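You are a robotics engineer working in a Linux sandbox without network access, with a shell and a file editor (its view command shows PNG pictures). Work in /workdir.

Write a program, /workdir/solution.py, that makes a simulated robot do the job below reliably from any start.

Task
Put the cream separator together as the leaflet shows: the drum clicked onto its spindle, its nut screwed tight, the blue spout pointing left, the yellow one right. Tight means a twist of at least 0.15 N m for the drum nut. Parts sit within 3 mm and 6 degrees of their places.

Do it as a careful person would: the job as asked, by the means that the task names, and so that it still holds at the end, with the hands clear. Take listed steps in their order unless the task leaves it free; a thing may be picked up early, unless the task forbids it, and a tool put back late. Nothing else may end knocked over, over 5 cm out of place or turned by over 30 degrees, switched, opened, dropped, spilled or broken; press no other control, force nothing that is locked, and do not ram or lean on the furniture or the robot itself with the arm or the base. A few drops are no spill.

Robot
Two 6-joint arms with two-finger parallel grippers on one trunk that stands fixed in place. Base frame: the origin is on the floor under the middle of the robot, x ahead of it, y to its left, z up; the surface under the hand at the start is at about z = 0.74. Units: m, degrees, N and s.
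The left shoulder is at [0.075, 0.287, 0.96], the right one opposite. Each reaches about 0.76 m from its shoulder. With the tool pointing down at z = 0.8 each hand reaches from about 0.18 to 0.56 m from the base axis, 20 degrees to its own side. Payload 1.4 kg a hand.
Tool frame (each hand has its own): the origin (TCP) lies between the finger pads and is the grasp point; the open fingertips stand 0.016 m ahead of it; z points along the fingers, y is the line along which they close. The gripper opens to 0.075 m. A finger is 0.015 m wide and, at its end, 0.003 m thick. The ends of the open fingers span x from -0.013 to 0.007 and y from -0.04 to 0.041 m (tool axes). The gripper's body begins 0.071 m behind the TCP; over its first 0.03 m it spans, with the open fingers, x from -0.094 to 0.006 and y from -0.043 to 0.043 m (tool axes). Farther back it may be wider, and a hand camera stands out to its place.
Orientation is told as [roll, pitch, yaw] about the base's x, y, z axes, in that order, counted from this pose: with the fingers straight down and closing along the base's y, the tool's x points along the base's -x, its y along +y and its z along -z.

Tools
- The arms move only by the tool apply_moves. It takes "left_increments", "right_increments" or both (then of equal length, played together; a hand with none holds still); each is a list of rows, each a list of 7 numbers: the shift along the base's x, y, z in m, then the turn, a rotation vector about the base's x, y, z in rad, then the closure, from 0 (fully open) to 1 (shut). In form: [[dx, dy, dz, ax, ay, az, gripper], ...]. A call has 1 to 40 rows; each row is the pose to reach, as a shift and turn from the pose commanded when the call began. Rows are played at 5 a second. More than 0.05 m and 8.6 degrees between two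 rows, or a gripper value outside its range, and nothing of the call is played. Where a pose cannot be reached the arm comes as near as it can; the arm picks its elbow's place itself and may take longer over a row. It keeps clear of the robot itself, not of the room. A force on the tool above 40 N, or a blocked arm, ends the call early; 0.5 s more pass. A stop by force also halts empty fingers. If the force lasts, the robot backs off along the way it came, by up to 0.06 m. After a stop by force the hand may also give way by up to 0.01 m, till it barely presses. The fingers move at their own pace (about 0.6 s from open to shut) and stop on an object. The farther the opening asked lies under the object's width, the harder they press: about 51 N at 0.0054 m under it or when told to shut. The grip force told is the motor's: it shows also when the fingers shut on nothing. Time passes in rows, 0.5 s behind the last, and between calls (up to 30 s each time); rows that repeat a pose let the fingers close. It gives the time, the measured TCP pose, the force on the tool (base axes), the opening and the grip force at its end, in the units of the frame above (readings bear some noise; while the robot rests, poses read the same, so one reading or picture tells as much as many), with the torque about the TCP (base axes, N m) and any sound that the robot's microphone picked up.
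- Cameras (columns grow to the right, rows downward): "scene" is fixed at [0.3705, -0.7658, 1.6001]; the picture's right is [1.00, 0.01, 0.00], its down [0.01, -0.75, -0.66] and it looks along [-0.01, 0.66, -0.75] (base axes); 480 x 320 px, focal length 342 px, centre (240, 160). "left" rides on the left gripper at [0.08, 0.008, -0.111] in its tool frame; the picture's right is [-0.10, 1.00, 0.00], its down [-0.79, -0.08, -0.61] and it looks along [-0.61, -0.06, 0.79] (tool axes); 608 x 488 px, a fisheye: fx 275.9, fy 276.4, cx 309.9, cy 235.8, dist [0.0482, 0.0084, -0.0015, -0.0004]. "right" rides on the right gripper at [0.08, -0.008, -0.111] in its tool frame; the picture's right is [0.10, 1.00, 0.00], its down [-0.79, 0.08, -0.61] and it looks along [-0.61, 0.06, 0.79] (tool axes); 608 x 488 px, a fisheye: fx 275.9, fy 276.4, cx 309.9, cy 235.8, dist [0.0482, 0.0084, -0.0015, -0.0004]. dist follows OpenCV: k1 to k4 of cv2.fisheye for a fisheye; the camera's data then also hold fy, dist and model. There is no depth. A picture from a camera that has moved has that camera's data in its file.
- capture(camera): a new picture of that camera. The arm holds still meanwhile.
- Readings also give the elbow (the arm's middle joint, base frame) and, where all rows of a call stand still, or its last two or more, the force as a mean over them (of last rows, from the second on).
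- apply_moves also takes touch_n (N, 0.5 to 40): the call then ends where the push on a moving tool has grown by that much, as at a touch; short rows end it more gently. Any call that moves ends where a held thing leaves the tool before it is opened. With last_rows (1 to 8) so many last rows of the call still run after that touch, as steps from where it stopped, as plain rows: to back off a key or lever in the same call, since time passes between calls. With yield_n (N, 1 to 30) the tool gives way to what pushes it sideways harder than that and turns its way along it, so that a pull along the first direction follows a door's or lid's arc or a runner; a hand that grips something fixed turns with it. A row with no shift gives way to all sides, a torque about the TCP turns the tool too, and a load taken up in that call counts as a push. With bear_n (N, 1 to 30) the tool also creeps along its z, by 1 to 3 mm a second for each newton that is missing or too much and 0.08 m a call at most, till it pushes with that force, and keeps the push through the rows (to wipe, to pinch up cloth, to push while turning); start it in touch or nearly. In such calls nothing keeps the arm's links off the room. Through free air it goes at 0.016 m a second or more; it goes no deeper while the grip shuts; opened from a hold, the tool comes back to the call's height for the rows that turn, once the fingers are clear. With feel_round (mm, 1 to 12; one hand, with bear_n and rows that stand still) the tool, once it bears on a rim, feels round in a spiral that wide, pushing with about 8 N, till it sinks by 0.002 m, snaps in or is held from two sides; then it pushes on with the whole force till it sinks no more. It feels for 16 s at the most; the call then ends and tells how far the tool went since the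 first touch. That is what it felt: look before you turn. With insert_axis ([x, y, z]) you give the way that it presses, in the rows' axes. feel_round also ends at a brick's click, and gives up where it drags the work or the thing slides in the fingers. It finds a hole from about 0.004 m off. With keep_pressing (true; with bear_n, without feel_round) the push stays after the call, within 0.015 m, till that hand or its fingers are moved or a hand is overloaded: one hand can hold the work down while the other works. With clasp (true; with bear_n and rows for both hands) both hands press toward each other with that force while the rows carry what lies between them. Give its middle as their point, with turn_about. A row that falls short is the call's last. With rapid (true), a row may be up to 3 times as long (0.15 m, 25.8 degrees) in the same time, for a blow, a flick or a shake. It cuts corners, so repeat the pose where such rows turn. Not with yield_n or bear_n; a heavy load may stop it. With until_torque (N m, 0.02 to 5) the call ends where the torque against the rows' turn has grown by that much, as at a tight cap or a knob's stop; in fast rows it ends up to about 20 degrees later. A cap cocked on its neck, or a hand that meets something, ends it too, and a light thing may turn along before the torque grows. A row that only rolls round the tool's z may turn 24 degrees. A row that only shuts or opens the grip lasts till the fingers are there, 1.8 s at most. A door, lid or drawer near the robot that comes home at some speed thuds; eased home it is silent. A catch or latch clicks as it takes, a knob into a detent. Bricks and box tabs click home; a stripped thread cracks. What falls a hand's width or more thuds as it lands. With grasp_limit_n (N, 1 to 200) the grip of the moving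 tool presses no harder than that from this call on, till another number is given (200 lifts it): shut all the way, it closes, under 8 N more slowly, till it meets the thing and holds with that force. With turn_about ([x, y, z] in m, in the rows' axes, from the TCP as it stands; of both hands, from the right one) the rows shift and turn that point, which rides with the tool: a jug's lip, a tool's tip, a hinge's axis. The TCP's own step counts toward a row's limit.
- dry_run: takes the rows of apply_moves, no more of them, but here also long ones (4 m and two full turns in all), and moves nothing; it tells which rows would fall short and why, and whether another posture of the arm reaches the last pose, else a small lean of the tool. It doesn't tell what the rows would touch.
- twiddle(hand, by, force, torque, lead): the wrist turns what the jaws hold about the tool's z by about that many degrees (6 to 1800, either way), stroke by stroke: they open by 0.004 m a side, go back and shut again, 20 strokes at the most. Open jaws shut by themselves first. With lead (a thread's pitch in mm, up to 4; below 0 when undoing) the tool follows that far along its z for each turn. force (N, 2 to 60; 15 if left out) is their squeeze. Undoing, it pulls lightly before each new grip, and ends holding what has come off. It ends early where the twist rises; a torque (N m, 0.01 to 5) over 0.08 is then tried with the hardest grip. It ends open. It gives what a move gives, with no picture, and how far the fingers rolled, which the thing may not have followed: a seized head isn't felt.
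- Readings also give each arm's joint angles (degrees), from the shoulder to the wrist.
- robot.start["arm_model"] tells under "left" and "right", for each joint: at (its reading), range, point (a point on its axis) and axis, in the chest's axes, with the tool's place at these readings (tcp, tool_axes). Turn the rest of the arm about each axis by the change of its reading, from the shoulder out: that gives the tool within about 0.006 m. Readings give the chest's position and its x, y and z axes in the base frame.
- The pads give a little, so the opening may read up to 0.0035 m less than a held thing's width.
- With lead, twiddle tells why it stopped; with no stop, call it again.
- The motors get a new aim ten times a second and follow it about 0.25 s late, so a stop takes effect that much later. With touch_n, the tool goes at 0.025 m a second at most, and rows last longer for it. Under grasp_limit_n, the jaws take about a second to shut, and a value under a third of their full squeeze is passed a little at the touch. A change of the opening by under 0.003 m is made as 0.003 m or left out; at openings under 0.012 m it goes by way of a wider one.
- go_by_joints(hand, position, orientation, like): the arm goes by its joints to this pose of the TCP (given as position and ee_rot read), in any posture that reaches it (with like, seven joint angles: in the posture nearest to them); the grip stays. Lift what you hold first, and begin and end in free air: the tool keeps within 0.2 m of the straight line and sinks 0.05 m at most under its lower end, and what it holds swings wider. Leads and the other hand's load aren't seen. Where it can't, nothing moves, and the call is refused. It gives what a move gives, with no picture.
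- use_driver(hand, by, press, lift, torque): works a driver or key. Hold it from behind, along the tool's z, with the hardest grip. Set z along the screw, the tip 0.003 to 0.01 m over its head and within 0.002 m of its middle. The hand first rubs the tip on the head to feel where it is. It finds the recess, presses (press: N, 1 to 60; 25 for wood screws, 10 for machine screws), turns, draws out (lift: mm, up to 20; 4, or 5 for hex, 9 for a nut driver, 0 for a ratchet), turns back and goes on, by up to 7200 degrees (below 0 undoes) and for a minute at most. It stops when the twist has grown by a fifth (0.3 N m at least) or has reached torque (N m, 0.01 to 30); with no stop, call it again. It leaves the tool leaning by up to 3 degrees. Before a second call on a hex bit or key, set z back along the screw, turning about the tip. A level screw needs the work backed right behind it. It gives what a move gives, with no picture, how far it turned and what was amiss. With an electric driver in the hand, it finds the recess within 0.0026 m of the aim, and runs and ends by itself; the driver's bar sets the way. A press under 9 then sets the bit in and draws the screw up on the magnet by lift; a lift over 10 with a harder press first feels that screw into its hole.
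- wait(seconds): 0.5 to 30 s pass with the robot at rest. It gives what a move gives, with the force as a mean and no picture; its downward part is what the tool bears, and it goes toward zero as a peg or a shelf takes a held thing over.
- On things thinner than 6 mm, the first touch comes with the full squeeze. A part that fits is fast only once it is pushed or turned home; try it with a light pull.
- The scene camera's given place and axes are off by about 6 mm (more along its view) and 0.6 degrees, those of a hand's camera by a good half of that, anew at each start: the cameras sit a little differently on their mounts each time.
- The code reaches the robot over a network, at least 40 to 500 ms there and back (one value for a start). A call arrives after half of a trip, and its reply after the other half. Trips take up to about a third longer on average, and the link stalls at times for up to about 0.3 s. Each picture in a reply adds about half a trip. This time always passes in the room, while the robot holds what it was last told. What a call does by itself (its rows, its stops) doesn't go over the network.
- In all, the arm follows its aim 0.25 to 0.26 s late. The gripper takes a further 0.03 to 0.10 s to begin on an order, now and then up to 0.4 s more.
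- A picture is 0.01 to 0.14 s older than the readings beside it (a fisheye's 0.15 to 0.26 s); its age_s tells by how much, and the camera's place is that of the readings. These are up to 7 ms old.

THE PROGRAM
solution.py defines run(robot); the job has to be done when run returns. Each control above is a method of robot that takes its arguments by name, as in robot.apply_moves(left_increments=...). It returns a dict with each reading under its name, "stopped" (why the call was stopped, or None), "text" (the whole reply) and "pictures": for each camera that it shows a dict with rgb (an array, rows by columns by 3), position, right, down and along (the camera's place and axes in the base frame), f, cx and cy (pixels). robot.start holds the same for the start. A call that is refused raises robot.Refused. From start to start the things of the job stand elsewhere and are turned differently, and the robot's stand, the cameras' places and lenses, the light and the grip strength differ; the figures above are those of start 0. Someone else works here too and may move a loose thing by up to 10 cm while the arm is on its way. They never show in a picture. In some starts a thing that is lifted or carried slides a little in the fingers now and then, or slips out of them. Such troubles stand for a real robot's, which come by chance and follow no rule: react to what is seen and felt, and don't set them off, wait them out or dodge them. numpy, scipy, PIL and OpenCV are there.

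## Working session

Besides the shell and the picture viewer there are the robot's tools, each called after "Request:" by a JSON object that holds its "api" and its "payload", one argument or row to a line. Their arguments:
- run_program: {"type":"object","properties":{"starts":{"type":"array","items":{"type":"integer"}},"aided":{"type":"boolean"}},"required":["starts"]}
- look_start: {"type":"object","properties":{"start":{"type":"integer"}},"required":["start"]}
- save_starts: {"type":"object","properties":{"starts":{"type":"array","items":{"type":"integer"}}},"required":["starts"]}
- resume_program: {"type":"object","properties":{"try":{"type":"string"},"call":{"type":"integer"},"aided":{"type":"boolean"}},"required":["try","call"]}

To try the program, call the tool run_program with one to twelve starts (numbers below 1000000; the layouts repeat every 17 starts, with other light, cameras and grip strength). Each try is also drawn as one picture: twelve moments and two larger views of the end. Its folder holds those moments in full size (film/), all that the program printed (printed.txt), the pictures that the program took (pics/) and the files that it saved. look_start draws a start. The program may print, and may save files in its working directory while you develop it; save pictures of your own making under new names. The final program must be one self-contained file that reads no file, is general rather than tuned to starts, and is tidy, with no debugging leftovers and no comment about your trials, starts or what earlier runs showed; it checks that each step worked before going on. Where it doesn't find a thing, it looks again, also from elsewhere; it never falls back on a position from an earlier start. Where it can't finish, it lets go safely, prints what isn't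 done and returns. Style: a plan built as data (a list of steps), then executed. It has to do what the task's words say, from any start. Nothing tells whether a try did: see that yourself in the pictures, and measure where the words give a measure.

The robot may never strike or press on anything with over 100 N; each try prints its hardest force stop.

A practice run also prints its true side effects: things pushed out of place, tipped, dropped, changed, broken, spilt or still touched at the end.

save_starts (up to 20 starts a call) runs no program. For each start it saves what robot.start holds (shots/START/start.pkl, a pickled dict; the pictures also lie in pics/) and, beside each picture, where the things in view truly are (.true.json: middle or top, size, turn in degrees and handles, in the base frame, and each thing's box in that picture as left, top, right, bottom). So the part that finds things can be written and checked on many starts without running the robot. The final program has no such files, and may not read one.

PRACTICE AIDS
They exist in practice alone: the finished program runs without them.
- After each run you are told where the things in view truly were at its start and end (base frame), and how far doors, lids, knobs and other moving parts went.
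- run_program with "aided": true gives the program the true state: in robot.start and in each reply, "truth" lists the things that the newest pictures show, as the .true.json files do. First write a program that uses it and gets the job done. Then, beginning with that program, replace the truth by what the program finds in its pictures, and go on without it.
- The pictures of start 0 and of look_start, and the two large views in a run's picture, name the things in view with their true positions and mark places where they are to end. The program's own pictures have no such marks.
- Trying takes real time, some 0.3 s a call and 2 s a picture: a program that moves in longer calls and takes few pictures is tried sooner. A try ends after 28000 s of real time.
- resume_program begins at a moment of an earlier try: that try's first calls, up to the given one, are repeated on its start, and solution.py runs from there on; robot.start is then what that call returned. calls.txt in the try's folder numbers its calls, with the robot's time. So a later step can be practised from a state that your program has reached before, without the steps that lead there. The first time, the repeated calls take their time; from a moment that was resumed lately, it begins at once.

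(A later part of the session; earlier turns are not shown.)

```bash
cd /workdir && wc -l src/*.py && cat mk.py && cat ed.py && sed -n 1,400p src/b_shapes.py
```

```text
   192 src/a_geometry.py
   199 src/b_shapes.py
   202 src/c_picture.py
   243 src/d_belief.py
   115 src/e_room.py
   180 src/f_finding.py
   218 src/g_rig.py
   349 src/h_planning.py
   638 src/i_job.py
  2336 total
import sys,glob
a=dict(x.split('=',1) for x in sys.argv[1:])
src=''.join(open(f).read() for f in sorted(glob.glob('/workdir/src/[a-y]_*.py')))
if 'final' not in a:
    src+=open('/workdir/zdev.py').read()+f"\nRESUME={a.get('resume')!r}\nMAXTRIES={a.get('tries',0)}\nLAST={a.get('last','len(PLAN)')}\n"
    if 'extra' in a: src+=open(a['extra']).read()
compile(src,'solution.py','exec'); open('/workdir/solution.py','w').write(src)
def sub(f,a,b,n=1):
    f='/workdir/'+f; s=open(f).read(); assert s.count(a)>=1,(f,a); assert n==0 or s.count(a)==n,(f,a,s.count(a)); open(f,'w').write(s.replace(a,b))
def between(f,a,b,new):
    f='/workdir/'+f; s=open(f).read(); assert s.count(a)==1,(f,a,s.count(a)); i=s.index(a); j=s.index(b,i) if b else len(s); open(f,'w').write(s[:i]+new+s[j:])
A,B_,C,D,E_,F,G,H,I=['src/'+x+'.py' for x in 'a_geometry b_shapes c_picture d_belief e_room f_finding g_rig h_planning i_job'.split()]


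# ---------------------------------------------------------------- shapes

AROUND = 80 * MM


class Turned:
    """A body of revolution: a closed profile of (radius, height) in mm, counter-clockwise.

    Corners listed as dull make no dependable line in a picture.
    """

    def __init__(self, profile, dull=(), place=np.eye(4)):
        self.corners = np.array(profile, float) * MM
        self.dull, self.place = dull, place
        self.sides = np.roll(self.corners, -1, 0) - self.corners
        self.lengths = norm(self.sides)
        self.normals = unit(self.sides[:, ::-1] * [1, -1])
        self.levels = np.sum(self.normals * self.corners, axis=1)
        self.radius, self.height = self.corners.max(0)
        self.reach = np.hypot(self.radius, self.height / 2)

    def hides(self, points, eye):
        """Which points the body hides from the eye, all in its own frame."""
        far = norm(eye - points)[:, None]
        ray = (eye - points) / far
        a, b = self.normals.T
        e, g = self.levels - b * points[:, 2:], -b * ray[:, 2:]
        pp, rr, pr = (np.sum(u[:, :2] * v[:, :2], axis=1, keepdims=True)
                      for u, v in ((points, points), (ray, ray), (points, ray)))
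        square = a * a * rr - g * g
        square[np.abs(square) < 1e-12] = 1e-12
        under_root = e * e * rr - 2 * e * g * pr + g * g * pp - a * a * (pp * rr - pr * pr)
        root = np.abs(a) * np.sqrt(np.maximum(under_root, 0))
        hidden = np.zeros(len(points), bool)
        for sign in (1, -1):
            t = (e * g - a * a * pr + sign * root) / square
            r = np.sqrt(np.maximum(pp + 2 * t * pr + t * t * rr, 0)) - self.corners[:, 0]
            z = points[:, 2:] + t * ray[:, 2:] - self.corners[:, 1]
            share = (r * self.sides[:, 0] + z * self.sides[:, 1]) / self.lengths**2
            hidden |= ((t > 0.8 * MM) & (t < far) & (share >= 0) & (share <= 1)
                       & (under_root >= 0) & (np.abs(a * r + b * z) < 1e-5)).any(1)
        return hidden

    def edges(self, eye, step):
        """Points and tangents of the rims and silhouettes that the eye sees."""
        points, tangents, toward = [], [], heading(eye)
        for i, (r, z) in enumerate(self.corners):
            if r > 0 and i not in self.dull:
                count = max(10, int(2 * np.pi * r / step))
                rings = about(2, toward + (np.arange(count) + 0.5) * 2 * np.pi / count)
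                points.append(rings @ [r, 0, z])
                tangents.append(rings @ Y)
            outward, upward = self.normals[i]
            if outward > 0.05 and self.lengths[i] > 3 * MM:
                graze = (self.levels[i] - upward * eye[2]) / (outward * max(norm(eye[:2]), 1e-6))
                count = max(1, int(self.lengths[i] / step))
                line = self.corners[i] + (np.arange(count)[:, None] + 0.5) / count * self.sides[i]
                for sign in (1, -1) if abs(graze) < 0.98 else ():
                    plane = np.array([about(2, toward + sign * np.arccos(graze))[:, 0], Z])
                    points.append(line @ plane)
                    tangents.append(np.tile(unit(self.sides[i]) @ plane, (count, 1)))
        points, tangents = np.vstack(points), np.vstack(tangents)
        seen = ~self.hides(points, eye)
        return points[seen], tangents[seen]

    @lru_cache(None)
    def gap_table(self):
        """Signed distance to the profile on a millimetre grid."""
        outline = ((self.corners + [0, AROUND]) / MM).astype(np.float32)
        outline[outline[:, 0] == 0, 0] = -20
        size = (int((self.radius + AROUND) / MM), int((self.height + 2 * AROUND) / MM))
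        return -MM * np.array([[cv2.pointPolygonTest(outline, (float(r), float(z)), True)
                                for z in range(size[1])] for r in range(size[0])], np.float32)

    def gap(self, points):
        table = self.gap_table()
        r = np.minimum(norm(points[..., :2]) / MM + 0.5, len(table) - 1).astype(int)
        z = np.clip((points[..., 2] + AROUND) / MM + 0.5, 0, table.shape[1] - 1).astype(int)
        return table[r, z]

    @lru_cache(None)
    def templates(self):
        """Edge points, their tangents and inner points, as seen from every tenth degree off the axis."""
        skin, views = self.skin(self.reach / 8), []
        for angle in np.arange(19) * 10 * DEG:
            sideways = turn(angle * Y)
            eye = self.height / 2 * Z + 0.33 * sideways[:, 2] + 1e-4 * X
            points, tangents = self.edges(eye, self.reach / 10)
            inner = skin[~self.hides(skin, eye)]
            behind = inner + 2 * (inner - eye)
            cover = sum(self.hides(behind + 7 * MM * side, eye).astype(int) for side in np.r_[sideways.T[:2], -sideways.T[:2]])
            inner = inner[cover == cover.max()]
            views.append([part[np.linspace(0, len(part) - 1, count).astype(int)]
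                          for part, count in ((points, 48), (tangents, 48), (inner, 16))])
        return [np.array(part, np.float32) for part in zip(*views)]

    def rests(self):
        """Each way to lie on a flat top, as the axis's tilt and the origin's height."""
        both = np.vstack([self.corners, self.corners * [-1, 1]])
        hull = cv2.convexHull(both.astype(np.float32))[:, 0].astype(float)
        found = [(0.0, 0.0)]
        for a, b in zip(hull, np.roll(hull, -1, 0)):
            down = unit(b - a)[::-1] * [1, -1]
            share = (np.array([0, 0.35 * self.height]) - a) @ (b - a) / ((b - a) @ (b - a))
            if down[0] > -1e-6 and down[1] > -0.99 and norm(b - a) > 10 * MM and 0 < share < 1:
                found.append((np.arccos(-down[1]), down @ a))
        return found

    @lru_cache(None)
    def skin(self, step):
        """Points that cover the surface."""
        rings = []
        for corner, side, length in zip(self.corners, self.sides, self.lengths):
            for share in np.arange(0, 1, min(1, step / length)):
                r, z = corner + share * side
                count = max(1, int(2 * np.pi * r / step))
                rings.append(about(2, np.arange(count) * 2 * np.pi / count) @ [r, 0, z])
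        return np.vstack(rings)


def rod(radius, length, place=np.eye(4), dull=()):
    return Turned([(0, 0), (radius, 0), (radius, length), (0, length)], dull, place)


NOZZLE = rod(8.5, 53, frame([0.058, 0, 0.0195], turn(90 * DEG * Y)), dull=(1, 2))
NOZZLE_TIP = rod(8.5, 20, frame([0.111, 0, 0.0195], turn(124 * DEG * Y)), dull=(1,))
SCREWS = [rod(5, 2, frame([0, side * 0.084, 0.005]), dull=(1,)) for side in (1, -1)]
SHAPES = {
    "base": [Turned([(0, 0), (74, 0), (73.8, 6.5), (66, 10), (58, 92.8), (52, 92.8), (52, 85), (14, 85),
                     (14, 89), (5.2, 89), (5.2, 97.6), (3.5, 99.3), (0, 99.3)], dull=(7, 9))] + SCREWS,
    "drum bottom": [Turned([(0, 12), (6.1, 12), (6.1, 0), (28, 0), (28, 11.5), (36, 11.5), (36, 16.3),
                            (11.3, 16.3), (11.3, 32.5), (6.6, 32.5), (6.6, 73.5), (4.7, 73.5), (4.7, 86),
                            (3.5, 88), (0, 88)], dull=(1, 4, 7, 9, 11))],
    "cone disc": [Turned([(27, 0), (28, 0), (28, 1.8), (14, 18.3), (7.4, 18.3), (7.4, 16), (13, 16)],
                         dull=(0, 5, 6))],
    "top disc": [Turned([(27, 0), (28, 0), (28, 1.8), (14, 18.3), (12, 18.3), (12, 30), (7.3, 30), (7.3, 16),
                         (13, 16)], dull=(0, 4, 7, 8))],
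    "drum hood": [Turned([(31, 0), (33, 0), (33, 29.7), (17.2, 48), (17.2, 58), (7.1, 58), (7.1, 55), (14, 55),
                          (14, 47), (31, 27)], dull=(0, 6, 7, 8, 9))],
    "drum nut": [Turned([(5.4, 0), (15, 0), (15, 13), (5.4, 13)], dull=(0,))],
    "skim spout": [Turned([(38.3, 5.5), (48, 5.5), (48, 0), (50.5, 0), (50.5, 5.5), (55, 5.5), (55, 50),
                           (51.8, 50), (51.8, 8), (41.5, 8), (41.5, 22), (38.3, 22)],
                          dull=(1, 2, 3, 4, 8, 9)), NOZZLE, NOZZLE_TIP],
    "cream spout": [Turned([(23.7, 26), (42, 5.5), (48, 5.5), (48, 0), (50.5, 0), (50.5, 5.5), (55, 5.5), (55, 50),
                            (51.8, 50), (51.8, 8), (43, 8), (27.1, 26), (27.1, 28.8), (23.7, 28.8)],
                           dull=(0, 1, 2, 3, 4, 5, 9, 10, 11)), NOZZLE, NOZZLE_TIP],
    "float chamber": [Turned([(7, 5.5), (48, 5.5), (48, 0), (50.5, 0), (50.5, 5.5), (55, 5.5), (55, 36), (52, 36),
                              (52, 8), (32.5, 8), (32.5, 15), (29.5, 15), (29.5, 8), (7, 8)],
                             dull=(0, 1, 2, 3, 4, 8, 9, 12))],
    "milk float": [Turned([(0, 0), (28, 0), (28, 14), (26, 16), (0, 16)])],
    "milk tank": [Turned([(0, 0), (50, 0), (50, 6), (55, 6), (85.1, 34.4), (85.1, 100), (81.7, 100), (81.7, 36.2),
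                          (52.4, 8), (11.8, 8), (11.8, 25.8), (7.5, 25.8), (7.5, 8), (0, 8)], dull=(1, 2, 3, 9, 12))],
    "tank stopper": [Turned([(0, 0), (5.6, 0), (5.6, 99), (10.9, 104), (10.9, 120.5), (8.5, 123), (0, 123)],
                            dull=(2, 4))],
}
SPOUTS = ("skim spout", "cream spout")
HUE_OF = {"base": "green", "top disc": "red", "drum nut": "brass", "skim spout": "blue", "cream spout": "yellow",
          "milk float": "orange", "tank stopper": "black"}

# A finger's outline in the tool frame, y counted from its pad: tip, kink and shoulder of the
# face that the camera sees, then the two ends of the far edge.
FINGER = np.array([[6.1, 2.8, 14.4], [6.3, 7.4, -12.4], [6.4, 25, -54.6], [-6.4, -0.2, 14.1], [-51.9, 2, -39]]) * MM
FINGER_WEDGES = [
    np.array([[6.3, 0, 15], [6.3, 2.8, 15], [-6.4, 0, 15], [-6.4, 2.8, 15],
              [6.3, 0, -12.4], [6.3, 7.4, -12.4], [-29, 0, -12.4], [-29, 7.4, -12.4]]) * MM,
    np.array([[6.3, 0, -12.4], [6.3, 7.4, -12.4], [-29, 0, -12.4], [-29, 7.4, -12.4],
              [6.4, 3, -55], [6.4, 25, -55], [-66, 3, -55], [-66, 25, -55]]) * MM,
    np.array([[6.4, 3, -55], [6.4, 25, -55], [-94, 3, -55], [-94, 25, -55],
              [6.4, 3, -71], [6.4, 25, -71], [-94, 3, -71], [-94, 25, -71]]) * MM,
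]
PALM = np.array([[x, y, z] for z in (-62, -101) for x in (6.4, -94) for y in (-48, 48)]) * MM
MOUNT = {hand: frame([0.0805, 0.008 * s, -0.111], Rotation.from_matrix(
    [[-0.0976 * s, -0.78711, -0.60904], [0.99523, -0.07711 * s, -0.05983 * s], [0, -0.61197, 0.79088]]).as_matrix())
    for hand, s in SIDE.items()}


def both_fingers(points, width):
    return [points * [1, s, 1] + [0, s * width / 2, 0] for s in (-1, 1)]


def finger_edges(width):
    points, tangents = [], []
    for s, finger in zip((-1, 1), both_fingers(FINGER, width)):
        for a, b, first, last, count in ((0, 1, 0.1, 0.85, 8), (1, 2, 0.12, 0.8, 14), (3, 4, 0.05, 0.7, 14)):
            points.append(finger[a] + np.linspace(first, last, count)[:, None] * (finger[b] - finger[a]))
            tangents.append(np.tile(unit(finger[b] - finger[a]), (count, 1)))
        points.append([finger[0] - s * 2.1 * MM * Y])
        tangents.append([Y])
    return np.vstack(points), np.vstack(tangents)


def solid(corners, counts):
    """Points on the faces of a block given by its eight corners."""
    u, v, w = np.meshgrid(*(np.linspace(0, 1, n) for n in counts), indexing="ij")
    outer = (u % 1 == 0) | (v % 1 == 0) | (w % 1 == 0)
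    u, v, w = (np.stack([1 - t[outer], t[outer]], 1) for t in (u, v, w))
    return np.einsum("ni,nj,nk,ijkd->nd", u, v, w, corners.reshape(2, 2, 2, 3))
```

```bash
cd /workdir && sed -n 1,520p src/i_job.py
```

```text
# ---------------------------------------------------------------- the job


@dataclass(frozen=True)
class Part:
    """A part to fit, in mm: its foot's height over the table when seated, and lifts above that seat."""

    kind: str
    seat: float
    clear: float  # the lift at which it passes over all that is built so far
    gates: tuple  # the lifts at which a snug fit begins
    bore: float = 0  # the height of those fits in the part
    drop: float = 0  # the lift at which the fingers let go
    aim: float = 0.7  # how exactly it is aimed
    mass: float = 0.03  # in kg
    yaw: float = 0
    finish: str = None  # what makes it fast


SKIM = Part("skim spout", 87.3, clear=102, gates=(12.5, 5.5), aim=1, yaw=90)
CREAM = Part("cream spout", 131.3, clear=58, gates=(5.5,), aim=1, yaw=-90)
CHAMBER = Part("float chamber", 175.3, clear=22, gates=(5.5,), aim=1)
FLOAT = Part("milk float", 184, clear=39, gates=(6.3,), drop=1.5, aim=1)
TANK = Part("milk tank", 205.2, clear=24, gates=(6.5,), aim=1, mass=0.2)
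PLAN = [
    ("fit", Part("drum bottom", 89, clear=24, gates=(10.3,), drop=1, mass=0.2, finish="click")),
    *[("fit", Part("cone disc", 105.3 + 3.5 * i, clear=82 - 3.5 * i, gates=(55.7 - 3.5 * i, 41.2 - 3.5 * i), bore=16,
                   drop=max(9 - 3.5 * i, 2))) for i in range(6)],
    ("fit", Part("top disc", 126.3, clear=61, gates=(34.7, 20.2), bore=16, drop=2)),
    ("fit", Part("drum hood", 105.3, clear=84, gates=(16.7,), bore=55)),
    ("fit", Part("drum nut", 163.3, clear=26, gates=(13.7,), finish="screw")),
    *[("keep_in_reach", part) for part in (FLOAT, CREAM, CHAMBER, TANK)],
    ("fit", SKIM),
    ("fit", CREAM),
    ("aim", SKIM),
    ("aim", CREAM),
    ("fit", CHAMBER),
    ("fit", FLOAT),
    ("fit", TANK),
    ("fit", Part("tank stopper", 213.2, clear=31, gates=(17.8,), aim=1, finish="plug")),
    ("aim", SKIM),
    ("aim", CREAM),
]
THREAD_PITCH = 1.5
TIGHT = 0.3
PUSHES = (15, 20, 25, 30, 35)
IN_REACH = np.minimum(*(norm(GRID - shoulder(hand)[:2]) for hand in SIDE)) < 0.8
# Where the left hand looks from first, as x, y, z, yaw and pitch; the right one mirrors it.
VIEWS = [(0.27, 0.30, 1.0, 0, 0), (0.22, 0.12, 0.99, -15, 0), (0.36, 0.2, 1.0, -70, 10), (0.33, 0.12, 0.97, 30, 0), (0.30, 0.0, 0.97, -20, 10),
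         (0.44, 0.02, 1.0, -55, 22), (0.50, 0.22, 1.0, -15, 22), (0.48, 0.44, 1.0, 10, 22), (0.30, 0.48, 0.99, 35, 5)]
VIEW_OFFSETS = [(0, 0, 0, 0, 0), (-0.03, 0.03, 0.01, 8, 5), (-0.02, -0.02, -0.01, -8, 8)]
PARKED = (0.22, 0.52, 1.03, 55, 15)
SEARCH_ORDER = [SPOUTS + ("milk tank", "float chamber", "top disc", "milk float"),
                ("cone disc", "drum hood", "drum bottom", "tank stopper", "drum nut")]


def mirrored(hand, view):
    x, y, z, yaw, pitch = view
    return frame([x, y * SIDE[hand], z], pointing(yaw * DEG * SIDE[hand], pitch * DEG))


def leaning(thing):
    """How a thing rests with one side on the board's edge, as a tilt and its origin's height."""
    tilt = np.arctan2(BOARD - TABLE, 1.6 * thing.body.radius)
    return tilt, TABLE + thing.body.radius * np.sin(tilt)


def usual_rests(thing):
    """How a thing may rest before anyone has touched it."""
    if thing.kind in ON_PEGS:
        return [(0, PEG_SEAT)]
    if thing.kind == "tank stopper":
        return [(0, BOARD)]
    if thing.kind == "drum nut":
        return [(0, TABLE), (0, BOARD), leaning(thing)]
    return [(tilt, TABLE + height) for tilt, height in thing.body.rests()
            if tilt == 0 or thing.kind == "drum bottom" and 100 * DEG < tilt < 130 * DEG]


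def all_rests(thing):
    """Every way in which a thing may have come to lie."""
    return sorted({*usual_rests(thing), leaning(thing),
                   *((tilt, floor + height) for floor in (TABLE, BOARD) for tilt, height in thing.body.rests())})


class Job:
    def __init__(self, robot):
        self.rig = Rig(robot, ["base"] + [part.kind for action, part in PLAN if action == "fit"])
        self.room = Room()
        self.troubles = Trouble, robot.Refused, np.linalg.LinAlgError
        self.parked = set()
        self.shunned = {hand: [] for hand in SIDE}
        self.grasp = self.hand = None

    @property
    def belief(self):
        return self.rig.belief

    @property
    def planner(self):
        return Planner(self.belief, self.room, self.shunned)

    def seat_of(self, part, lift=0, spin=np.eye(4)):
        base = self.belief.one("base").pose
        return base @ frame((part.seat + lift) * MM * Z, turn(part.yaw * DEG * Z)) @ spin

    def lifted(self, thing, part):
        """How many millimetres a thing is over its seat."""
        return (self.belief.where(thing) - self.seat_of(part))[2, 3] / MM

    def on_stack(self, thing):
        return norm((self.belief.where(thing) - self.belief.one("base").pose)[:2, 3]) < 30 * MM

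    # ---- seeing

    def survey(self):
        """Looks over the table with both hands, from other places if need be, and finds everything."""
        rig = self.rig
        for hand in SIDE:
            rig.anchor(hand)
        rig.move("right", [joints_for("right", mirrored("right", PARKED))], BRISK)
        for offset in VIEW_OFFSETS:
            pictures = []
            for hand in SIDE:
                for view in VIEWS:
                    rig.move(hand, [joints_for(hand, mirrored(hand, np.add(view, offset)))], BRISK)
                    pictures.append(rig.picture(hand))
                rig.move(hand, [joints_for(hand, mirrored(hand, PARKED))], BRISK)
                self.parked.add(hand)
            try:
                self.chart(pictures)
                break
            except Trouble as trouble:
                print(f"Looking again: {trouble}")
                rig.belief, self.room = Belief([thing.kind for thing in self.belief.things]), Room()
                rig.take(rig.reply)
        else:
            raise Trouble("the separator's base and peg board were not found")
        for thing in self.belief.things:
            if thing.pose is None:
                self.search(thing)

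    def chart(self, pictures):
        """Finds the base, the table and the parts in the pictures of a survey."""
        readings = self.belief.readings
        belief = self.rig.belief = find_base(self.belief, pictures)
        self.room.map_table(belief, pictures)
        for kinds in SEARCH_ORDER:
            allowed = (self.room.to_edge > 0) & IN_REACH & ((self.room.to_tall > 0) | (kinds is SEARCH_ORDER[0]))
            for kind in kinds:
                for thing in belief.all(kind):
                    guess = next(guesses_on_table(belief, pictures, thing, usual_rests(thing), allowed, by_hue=True), None)
                    if not guess or guess.merit < 0.5:
                        guess = best_of([guess] * bool(guess) + self.guesses_by_outline(pictures, thing, allowed))
                    if guess:
                        belief.suppose(thing, guess.pose, guess.deviations)
            sweep(belief, pictures, sorted(belief.known(), key=lambda thing: -thing.body.radius))
            self.room.map_table(belief, pictures)
        self.room.map_board(belief)
        belief.follow(readings)

    def guesses_by_outline(self, pictures, thing, allowed):
        """Glare can wash a hue out. The outline alone then has to do, away from the leaflet's lines."""
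        allowed = allowed & (self.room.to_tall > 30 * MM)
        return list(guesses_on_table(self.belief, pictures, thing, usual_rests(thing), allowed, by_hue=False))

    def look(self, hand, wanted=None):
        """Takes a picture and fits all that it shows; gives the things that fit. A held one may have slid."""
        belief, fitting = self.belief, set()
        picture = self.picture = self.rig.picture(hand)
        belief.attend(picture)
        belief.see_fingers(picture)
        for thing in sorted(belief.known(), key=lambda thing: (thing.kind != "base", -thing.body.radius)):
            if thing.kind != "base":
                belief.loosen(thing, spread(0.3, 0.3, 0.4, 0.4) if thing.holder else spread(0.1, 0.02, 0.02, 0.05))
            quality = belief.see(picture, thing) or 0
            for slide in (3, 7) if thing.holder == hand else ():
                if quality < 0.55:
                    belief.slide(thing, slide)
                    quality = belief.see(picture, thing) or 0
            if quality < LEAST_QUALITY and not thing.holder and not thing.fitted:
                if thing is wanted or not thing.faint and in_plain_view(belief, picture, thing):
                    belief.loosen(thing, spread(3, 1.5, 2, 4))
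                    quality, thing.missed = belief.see(picture, thing) or 0, True
            if quality >= LEAST_QUALITY:
                fitting.add(thing)
                thing.missed = False
        return fitting

    def confirm(self, hand, thing):
        """Checks that a thing is where it should be. If the stand hides it, a look from elsewhere has to do."""
        if thing not in self.look(hand, thing):
            hidden = behind_stand(self.picture.eye, carry(self.belief.where(thing), thing.body.skin(8 * MM))).mean() > 0.3
            if not (hidden and (thing.faint or thing.holder)):
                raise Trouble(f"the {thing.kind} is not where it was")
            thing.missed = False

    def views_of(self, place):
        """Hands and tool poses to look at a place from, the nearest first."""
        views = [(hand, shifted(mirrored(hand, view), height * Z)) for hand in SIDE for view in VIEWS for height in (0, 0.07)]
        views = [(hand, tool) for hand, tool in views
                 if self.planner.room_left(hand, joints_for(hand, tool)) > 3 * DEG and self.planner.clearance(
                     hand, joints_for(hand, tool[None]), gripper_balls(OPEN), self.belief.bodies())[0] > 25 * MM]
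        views = [view for i, view in enumerate(views) if not i or norm((view[1] - views[i - 1][1])[:2, 3]) > MM]
        return sorted(views, key=lambda view: norm(place - carry(view[1], np.array([-0.06, 0, 0.22]))))

    def search(self, thing, part=None):
        """Looks for a thing round where it was last, then on the whole table; with its part given, on the stack too."""
        belief, pictures = self.belief, []
        last = belief.one("base").pose[:3, 3] if thing.pose is None else carry(thing.pose, thing.middle)
        views, thing.pose = self.views_of(last), None
        for some, within in ((views[:3], 0.15), (views[3:6], 0.3), (views[6:], 2)):
            for hand, tool in sorted(some, key=lambda view: view[0] != self.hand):
                self.rig.set_opening(hand, OPEN)
                self.travel(hand, tool)
                self.look(hand)
                pictures.append(self.picture)
            readings = belief.readings
            allowed = (self.room.to_edge > 0) & IN_REACH & (norm(GRID - last[:2]) < within)
            guesses = [replace(guess, merit=weight * guess.merit) for weight, rests in ((1, usual_rests(thing)), (0.8, all_rests(thing)))
                       for guess in guesses_on_table(belief, pictures, thing, rests, allowed, by_hue=True)]
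            if part and norm((last - self.seat_of(part)[:3, 3])[:2]) < within - 0.08:
                guesses += guesses_over(belief, pictures, thing, self.seat_of(part), part.clear * MM)
            if guess := best_of(guesses or self.guesses_by_outline(pictures, thing, allowed)):
                belief.suppose(thing, guess.pose, guess.deviations)
                sweep(belief, pictures, [thing])
            belief.follow(readings)
            if guess:
                thing.missed, thing.faint = False, norm(carry(thing.pose, thing.middle) - last) < 4 * MM
                return

    def doubted(self):
        return [thing for thing in self.belief.known() if thing.missed and not thing.fitted and not thing.holder]

    def find_lost(self, thing, part):
        """Looks for all that has gone from its place; this thing has to be found."""
        for other in self.doubted() + [thing] * (thing.pose is None):
            self.search(other, part if other is thing else None)
        if thing.pose is None:
            raise Trouble(f"the {thing.kind} was not found")

    # ---- moving

    def park(self, hand):
        if hand not in self.parked:
            self.go(hand, mirrored(hand, PARKED))
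            self.parked.add(hand)

    def travel(self, hand, tool, beyond=None):
        """Goes to a tool pose with the other arm out of the way."""
        self.park(OTHER[hand])
        self.parked.discard(hand)
        self.go(hand, tool, beyond)

    def go(self, hand, tool, beyond=None):
        """Takes a clear path to a tool pose, if the robot finds it in reach, and the pose beyond it too."""
        self.hand, further = hand, [] if beyond is None else [self.belief.joints_to(hand, beyond)]
        for path, _ in zip(self.planner.paths(hand, tool), range(4)):
            postures = [self.belief.joints_to(hand, pose) for pose in tool_at(hand, path)]
            if self.rig.reaches(hand, postures + further):
                self.rig.move(hand, postures, BRISK)
                if self.belief.held(hand):
                    self.belief.slide(self.belief.held(hand), 1)
                return
        raise Trouble(f"the {hand} arm finds no clear way")

    def rise(self, hand, height):
        self.rig.glide(hand, shifted(self.belief.tool(hand), height * Z))

    # ---- handling

    def approach(self, thing, grasp):
        """Brings the open fingers over a grasp, and looks."""
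        if not grasp:
            raise Trouble(f"the {thing.kind} can't be gripped where it is")
        hand, tool, self.grasp = grasp.hand, thing.pose @ grasp.pose, grasp
        self.shunned[hand].append(tool)
        self.rig.set_opening(hand, grasp.grip.opening * MM)
        self.travel(hand, self.planner.hover(hand, tool, max(50 * MM, TABLE + 95 * MM - tool[2, 3])), tool)
        self.confirm(hand, thing)

    def straddle(self, thing, grasp):
        """Lowers the open fingers round a thing."""
        rig, hand = self.rig, grasp.hand
        rig.glide(hand, shifted(thing.pose @ grasp.pose, NEAR * Z))
        self.confirm(hand, thing)
        rig.glide(hand, thing.pose @ grasp.pose, SLOW)
        for _ in range(2):
            tool = self.belief.tool(hand)[:3, 3]
            if norm(shift := (thing.pose @ grasp.pose)[:3, 3] - tool) > 1.2 * MM:
                rig.nudge(hand, tool, shift)

    def take(self, thing, grasp):
        """Grips a thing where it stands."""
        self.approach(thing, grasp)
        if any(norm((other.pose - thing.pose)[:2, 3]) < 0.3 for other in self.doubted()):
            raise Trouble("something nearby has moved")
        self.straddle(thing, grasp)
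        self.rig.set_opening(grasp.hand, 0)
        if not self.holds(grasp.hand):
            thing.missed = True
            raise Trouble(f"the fingers did not close on the {thing.kind}")
        self.shunned[grasp.hand].pop()
        self.belief.suppose(thing, thing.pose, spread(1.5, 1.5, 2.5, 2.5), grasp.hand)

    def holds(self, hand):
        width = self.grasp.grip.width * MM
        return max(width - 5 * MM, 0.5 * MM) < self.rig.width(hand) < width + 4 * MM

    def lift(self, thing, part):
        """Lifts a held thing straight off the stack or its peg, or from the table and out from under what is over it."""
        hand, pose = thing.holder, self.belief.where(thing)
        self.rig.servos[hand].mass = part.mass
        height = carry(pose, thing.body.skin(8 * MM))[:, 2].min() - TABLE
        if self.on_stack(thing):
            self.rise(hand, max(part.clear - self.lifted(thing, part), 5) * MM)
        elif self.room.beside_board(pose[:3, 3]) < 0:
            self.rise(hand, max(LIFT + 18 * MM - height, 5 * MM))
        elif height < LIFT / 2:
            tool = self.belief.tool(hand)
            ways = shifted(tool, NEAR * Z), self.planner.hover(hand, tool, LIFT)
            self.rig.move(hand, [self.belief.joints_to(hand, way) for way in ways], CALM)
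        self.confirm(hand, thing)

    def let_go(self, hand, thing, rests_at, rise, doubt=2):
        """Opens the fingers and takes the hand away upward."""
        self.rig.set_opening(hand, self.rig.width(hand) + PLAY + 1.5 * MM)
        self.belief.suppose(thing, rests_at, spread(doubt, doubt, doubt, 3))
        self.rig.servos[hand].mass = 0
        self.rise(hand, rise)

    def set_down(self, thing, stages):
        """Puts a held thing on the table, at the first of these poses that the hand can reach."""
        hand = thing.holder
        stages = (self.planner.best_spin(thing, stage, LIFT, self.rig.width(hand) + PLAY) for stage in stages)
        stage = next((stage for stage in stages if stage is not None), None)
        if stage is None:
            raise Trouble(f"the {thing.kind} can't be put down as it is held")
        self.travel(hand, shifted(stage, LIFT * Z) @ inverse(thing.pose), stage @ inverse(thing.pose))
        self.confirm(hand, thing)
        self.rig.glide(hand, shifted(stage, 6 * MM * Z) @ inverse(thing.pose))
        self.rig.glide(hand, shifted(stage, -2 * MM * Z) @ inverse(thing.pose), SLOW, free=False)
        self.let_go(hand, thing, self.belief.where(thing), LIFT)
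        self.confirm(hand, thing)

    def fetch(self, thing, part):
        """Gets a thing into a hand that can fit it, with a change of grip on the table if need be."""
        for _ in range(3):
            self.take(thing, self.planner.transfer(thing, self.seat_of(part, part.drop), (part.clear - part.drop) * MM))
            self.lift(thing, part)
            if self.grasp.stage is None:
                return
            self.set_down(thing, chain([self.grasp.stage], self.planner.stages(thing)))
        raise Trouble(f"no good grip on the {thing.kind} was found")

    # ---- fitting

    def pass_gate(self, thing, part, lift, beyond, rubs):
        """Lowers a held part a little way into a snug fit; True if it went in.

        It aims so many millimetres beyond the fit, along the camera's view, which tells distance worst.
        On a rim, it rubs the part about by these reaches.
        """
        rig, hand, bore = self.rig, thing.holder, part.bore * MM * Z
        gate = carry(self.seat_of(part, lift), bore)
        gate += beyond * MM * unit((gate - self.picture.eye) * [1, 1, 0])

        def point():
            return carry(self.belief.where(thing), bore)

        for _ in range(3):
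            miss = point() + rig.sinking(hand, point(), (point() - gate)[2])[1] - gate
            if norm(miss) < part.aim * MM:
                break
            rig.move(hand, [rig.joints(hand) + rig.swing(hand, point(), -miss)], SLOW)
        rig.move(hand, [rig.joints(hand) + rig.sinking(hand, point(), (point() - gate)[2] + 7 * MM)[0]], SLOW, free=False)
        for reach in (*rubs, None):
            if (point() - gate)[2] < (-2.3 if part.finish == "screw" else -3.2) * MM:
                return True
            if reach:
                rig.rub(hand, point(), gate - point(), reach * MM)
        return False

    def insert(self, thing, part):
        """Lowers a held part onto the stack."""
        rig, hand = self.rig, thing.holder
        low = self.seat_of(part, part.drop)
        goal = self.planner.best_spin(thing, low, (part.clear - part.drop) * MM, rig.width(hand) + PLAY)
        if goal is None:
            raise Trouble(f"the {thing.kind} can't be fitted as it is held")

        def tool(lift):
            return self.seat_of(part, lift, inverse(low) @ goal) @ inverse(thing.pose)

        self.shunned[hand].append(tool(part.drop))
        rig.sounds = ""
        self.travel(hand, tool(part.clear), tool(part.drop))
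        self.confirm(hand, thing)
        for gate in part.gates:
            for attempt, beyond in enumerate((0, 1.5, -1.5, 0)):
                if attempt or self.lifted(thing, part) > gate + 11:
                    rig.glide(hand, tool(gate + 8))
                    self.confirm(hand, thing)
                if self.pass_gate(thing, part, gate, beyond, (2.5, 4) if part.aim < 1 else (1.5,) * (attempt == 3)):
                    break
            else:
                raise Trouble(f"the {thing.kind} does not go in")
        if self.lifted(thing, part) > part.drop + 1.5 or part.kind in SPOUTS:
            rig.glide(hand, tool(part.drop - 1), CALM, free=False)
        self.shunned[hand].pop()

    def engaged(self, thing, part):
        """Whether a part is so far into its thread or plug hole that it must not be pulled up again."""
        return part.finish in ("screw", "plug") and self.on_stack(thing) and self.lifted(thing, part) < 11.5

    def seated(self, thing, part):
        error = difference(self.belief.where(thing), self.seat_of(part))
        return norm(error[:3]) < 2.5 * MM and angle_between(self.belief.where(thing)[:3, 2], Z) < 3 * DEG

    def release(self, thing, part):
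        """Lets a part go on the stack, and checks that it sits in its place."""
        hand, turned = self.hand, heading(self.belief.where(thing)[:, 0]) - heading(self.seat_of(part)[:, 0])
        self.let_go(hand, thing, self.seat_of(part, 0, frame(rotation=turn(turned * Z))), (part.clear - part.drop) * MM, 0.7)
        if part.finish:
            return
        self.confirm(hand, thing)
        if not self.seated(thing, part):
            thing.missed = True
            raise Trouble(f"the {thing.kind} does not sit right")

    def upright_tool(self, thing, part, lift):
        """The tool pose at which a held thing stands on the stack's axis at this lift, turned as it is."""
        turned = heading(self.belief.where(thing)[:, 0]) - heading(self.seat_of(part)[:, 0])
        return self.seat_of(part, lift, frame(rotation=turn(turned * Z))) @ inverse(thing.pose)

    def push(self, thing, part, force):
        self.rig.press(thing.holder, self.upright_tool(thing, part, max(self.lifted(thing, part) - 4, 0)), force)

    def click(self, thing, part):
        """Presses the drum home, with a steeper grip if the hand leans too far to push."""
        if "snap" not in self.rig.sounds and angle_between(self.belief.tool(thing.holder)[:3, 2], -Z) > 32 * DEG:
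            self.let_go(thing.holder, thing, self.belief.where(thing), LIFT)
            self.confirm(self.hand, thing)
            self.take(thing, self.planner.steepest(thing))
        for force in PUSHES[1:]:
            if "snap" not in self.rig.sounds:
                self.push(thing, part, force)
        if "snap" not in self.rig.sounds:
            raise Trouble("the drum does not click")

    def plug(self, thing, part):
        """Pushes the stopper ever harder, till it is down and goes no farther."""
        for force in PUSHES:
            before = self.lifted(thing, part)
            self.push(thing, part, force)
            if before - 1 < self.lifted(thing, part) < 3:
                break
        self.confirm(thing.holder, thing)
        if self.lifted(thing, part) > 4:
            raise Trouble("the stopper does not go home")
        self.rig.glide(thing.holder, self.upright_tool(thing, part, self.lifted(thing, part) - 1), SLOW, free=False)

    def screw(self, thing, part):
        """Runs the nut down stroke by stroke with a light grip, and tightens it in short turns with a firm one."""
        rig, hand = self.rig, thing.holder

        def carried(tool, angles, sink=0):
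            return [nudged(tool, np.r_[0, 0, -sink, 0, 0, angle], self.seat_of(part)[:3, 3]) for angle in angles]

        def grip(pitch):
            pad = self.seat_of(part, self.lifted(thing, part) + 13)[:3, 3]
            rotation = pointing(heading(pad - shoulder(hand)), pitch)
            return frame(pad - rotation @ PAD, rotation)

        def arc(tool):
            return self.planner.longest_arc(hand, tool, self.seat_of(part)[:3, 3])

        start = self.belief.tool(hand)
        rig.wind(hand, carried(start, np.linspace(0, max(arc(start)[0], -90 * DEG), 14), 2 * MM))
        self.belief.suppose(thing, self.seat_of(part, np.clip(self.lifted(thing, part), 0, 10)), spread(0.3, 1.5, 1, 0.1))
        pitch = max(np.arange(15, 50, 5) * DEG, key=lambda pitch: min(np.ptp(arc(grip(pitch))), 170 * DEG) - 0.7 * pitch)
        last, first = arc(grip(pitch))
        for stroke in range(int(10 * 2 * np.pi / max(first - last, 60 * DEG))):
            rig.set_opening(hand, 44 * MM)
            tools = carried(grip(pitch), np.linspace(last if stroke else wrap(heading(-self.belief.tool(hand)[:3, 0]) - heading(-grip(pitch)[:3, 0])), first, 12))
            rig.move(hand, [self.belief.joints_to(hand, tool) for tool in tools], BRISK)
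            self.confirm(hand, thing)
            near = self.lifted(thing, part) < 1
            rig.set_opening(hand, 0, 30 if near else 14)
            tools = carried(self.belief.tool(hand), np.linspace(0, last - first, int((first - last) / (7 * DEG)) + 2), 2 * MM)
            rows = 2 if near else len(tools)
            for row in range(0, len(tools) - 1, rows):
                if rig.wind(hand, tools[row:row + rows + 1]) > TIGHT and near:
                    return
            sunk = min(THREAD_PITCH * (first - last) / (2 * np.pi), self.lifted(thing, part))
            thing.pose = shifted(thing.pose, -sunk * MM * Z)
            self.belief.loosen(thing, spread(0.1, 0.4, 0.5, 0))
        raise Trouble("the nut does not come tight")

    def assemble(self, thing, part):
        """Puts a thing in its place."""
        if not thing.holder:
            self.find_lost(thing, part)
            if self.seated(thing, part) and not part.finish:
                return
            if self.engaged(thing, part):
                self.take(thing, self.planner.steepest(thing))
            else:
                self.fetch(thing, part)
        if not self.engaged(thing, part):
            self.insert(thing, part)
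        if part.finish:
            getattr(self, part.finish)(thing, part)
        self.release(thing, part)

    def put_aside(self, thing, part):
        """Moves a thing to a free place if the stack will be in the way when its turn comes."""
        if thing.holder:
```

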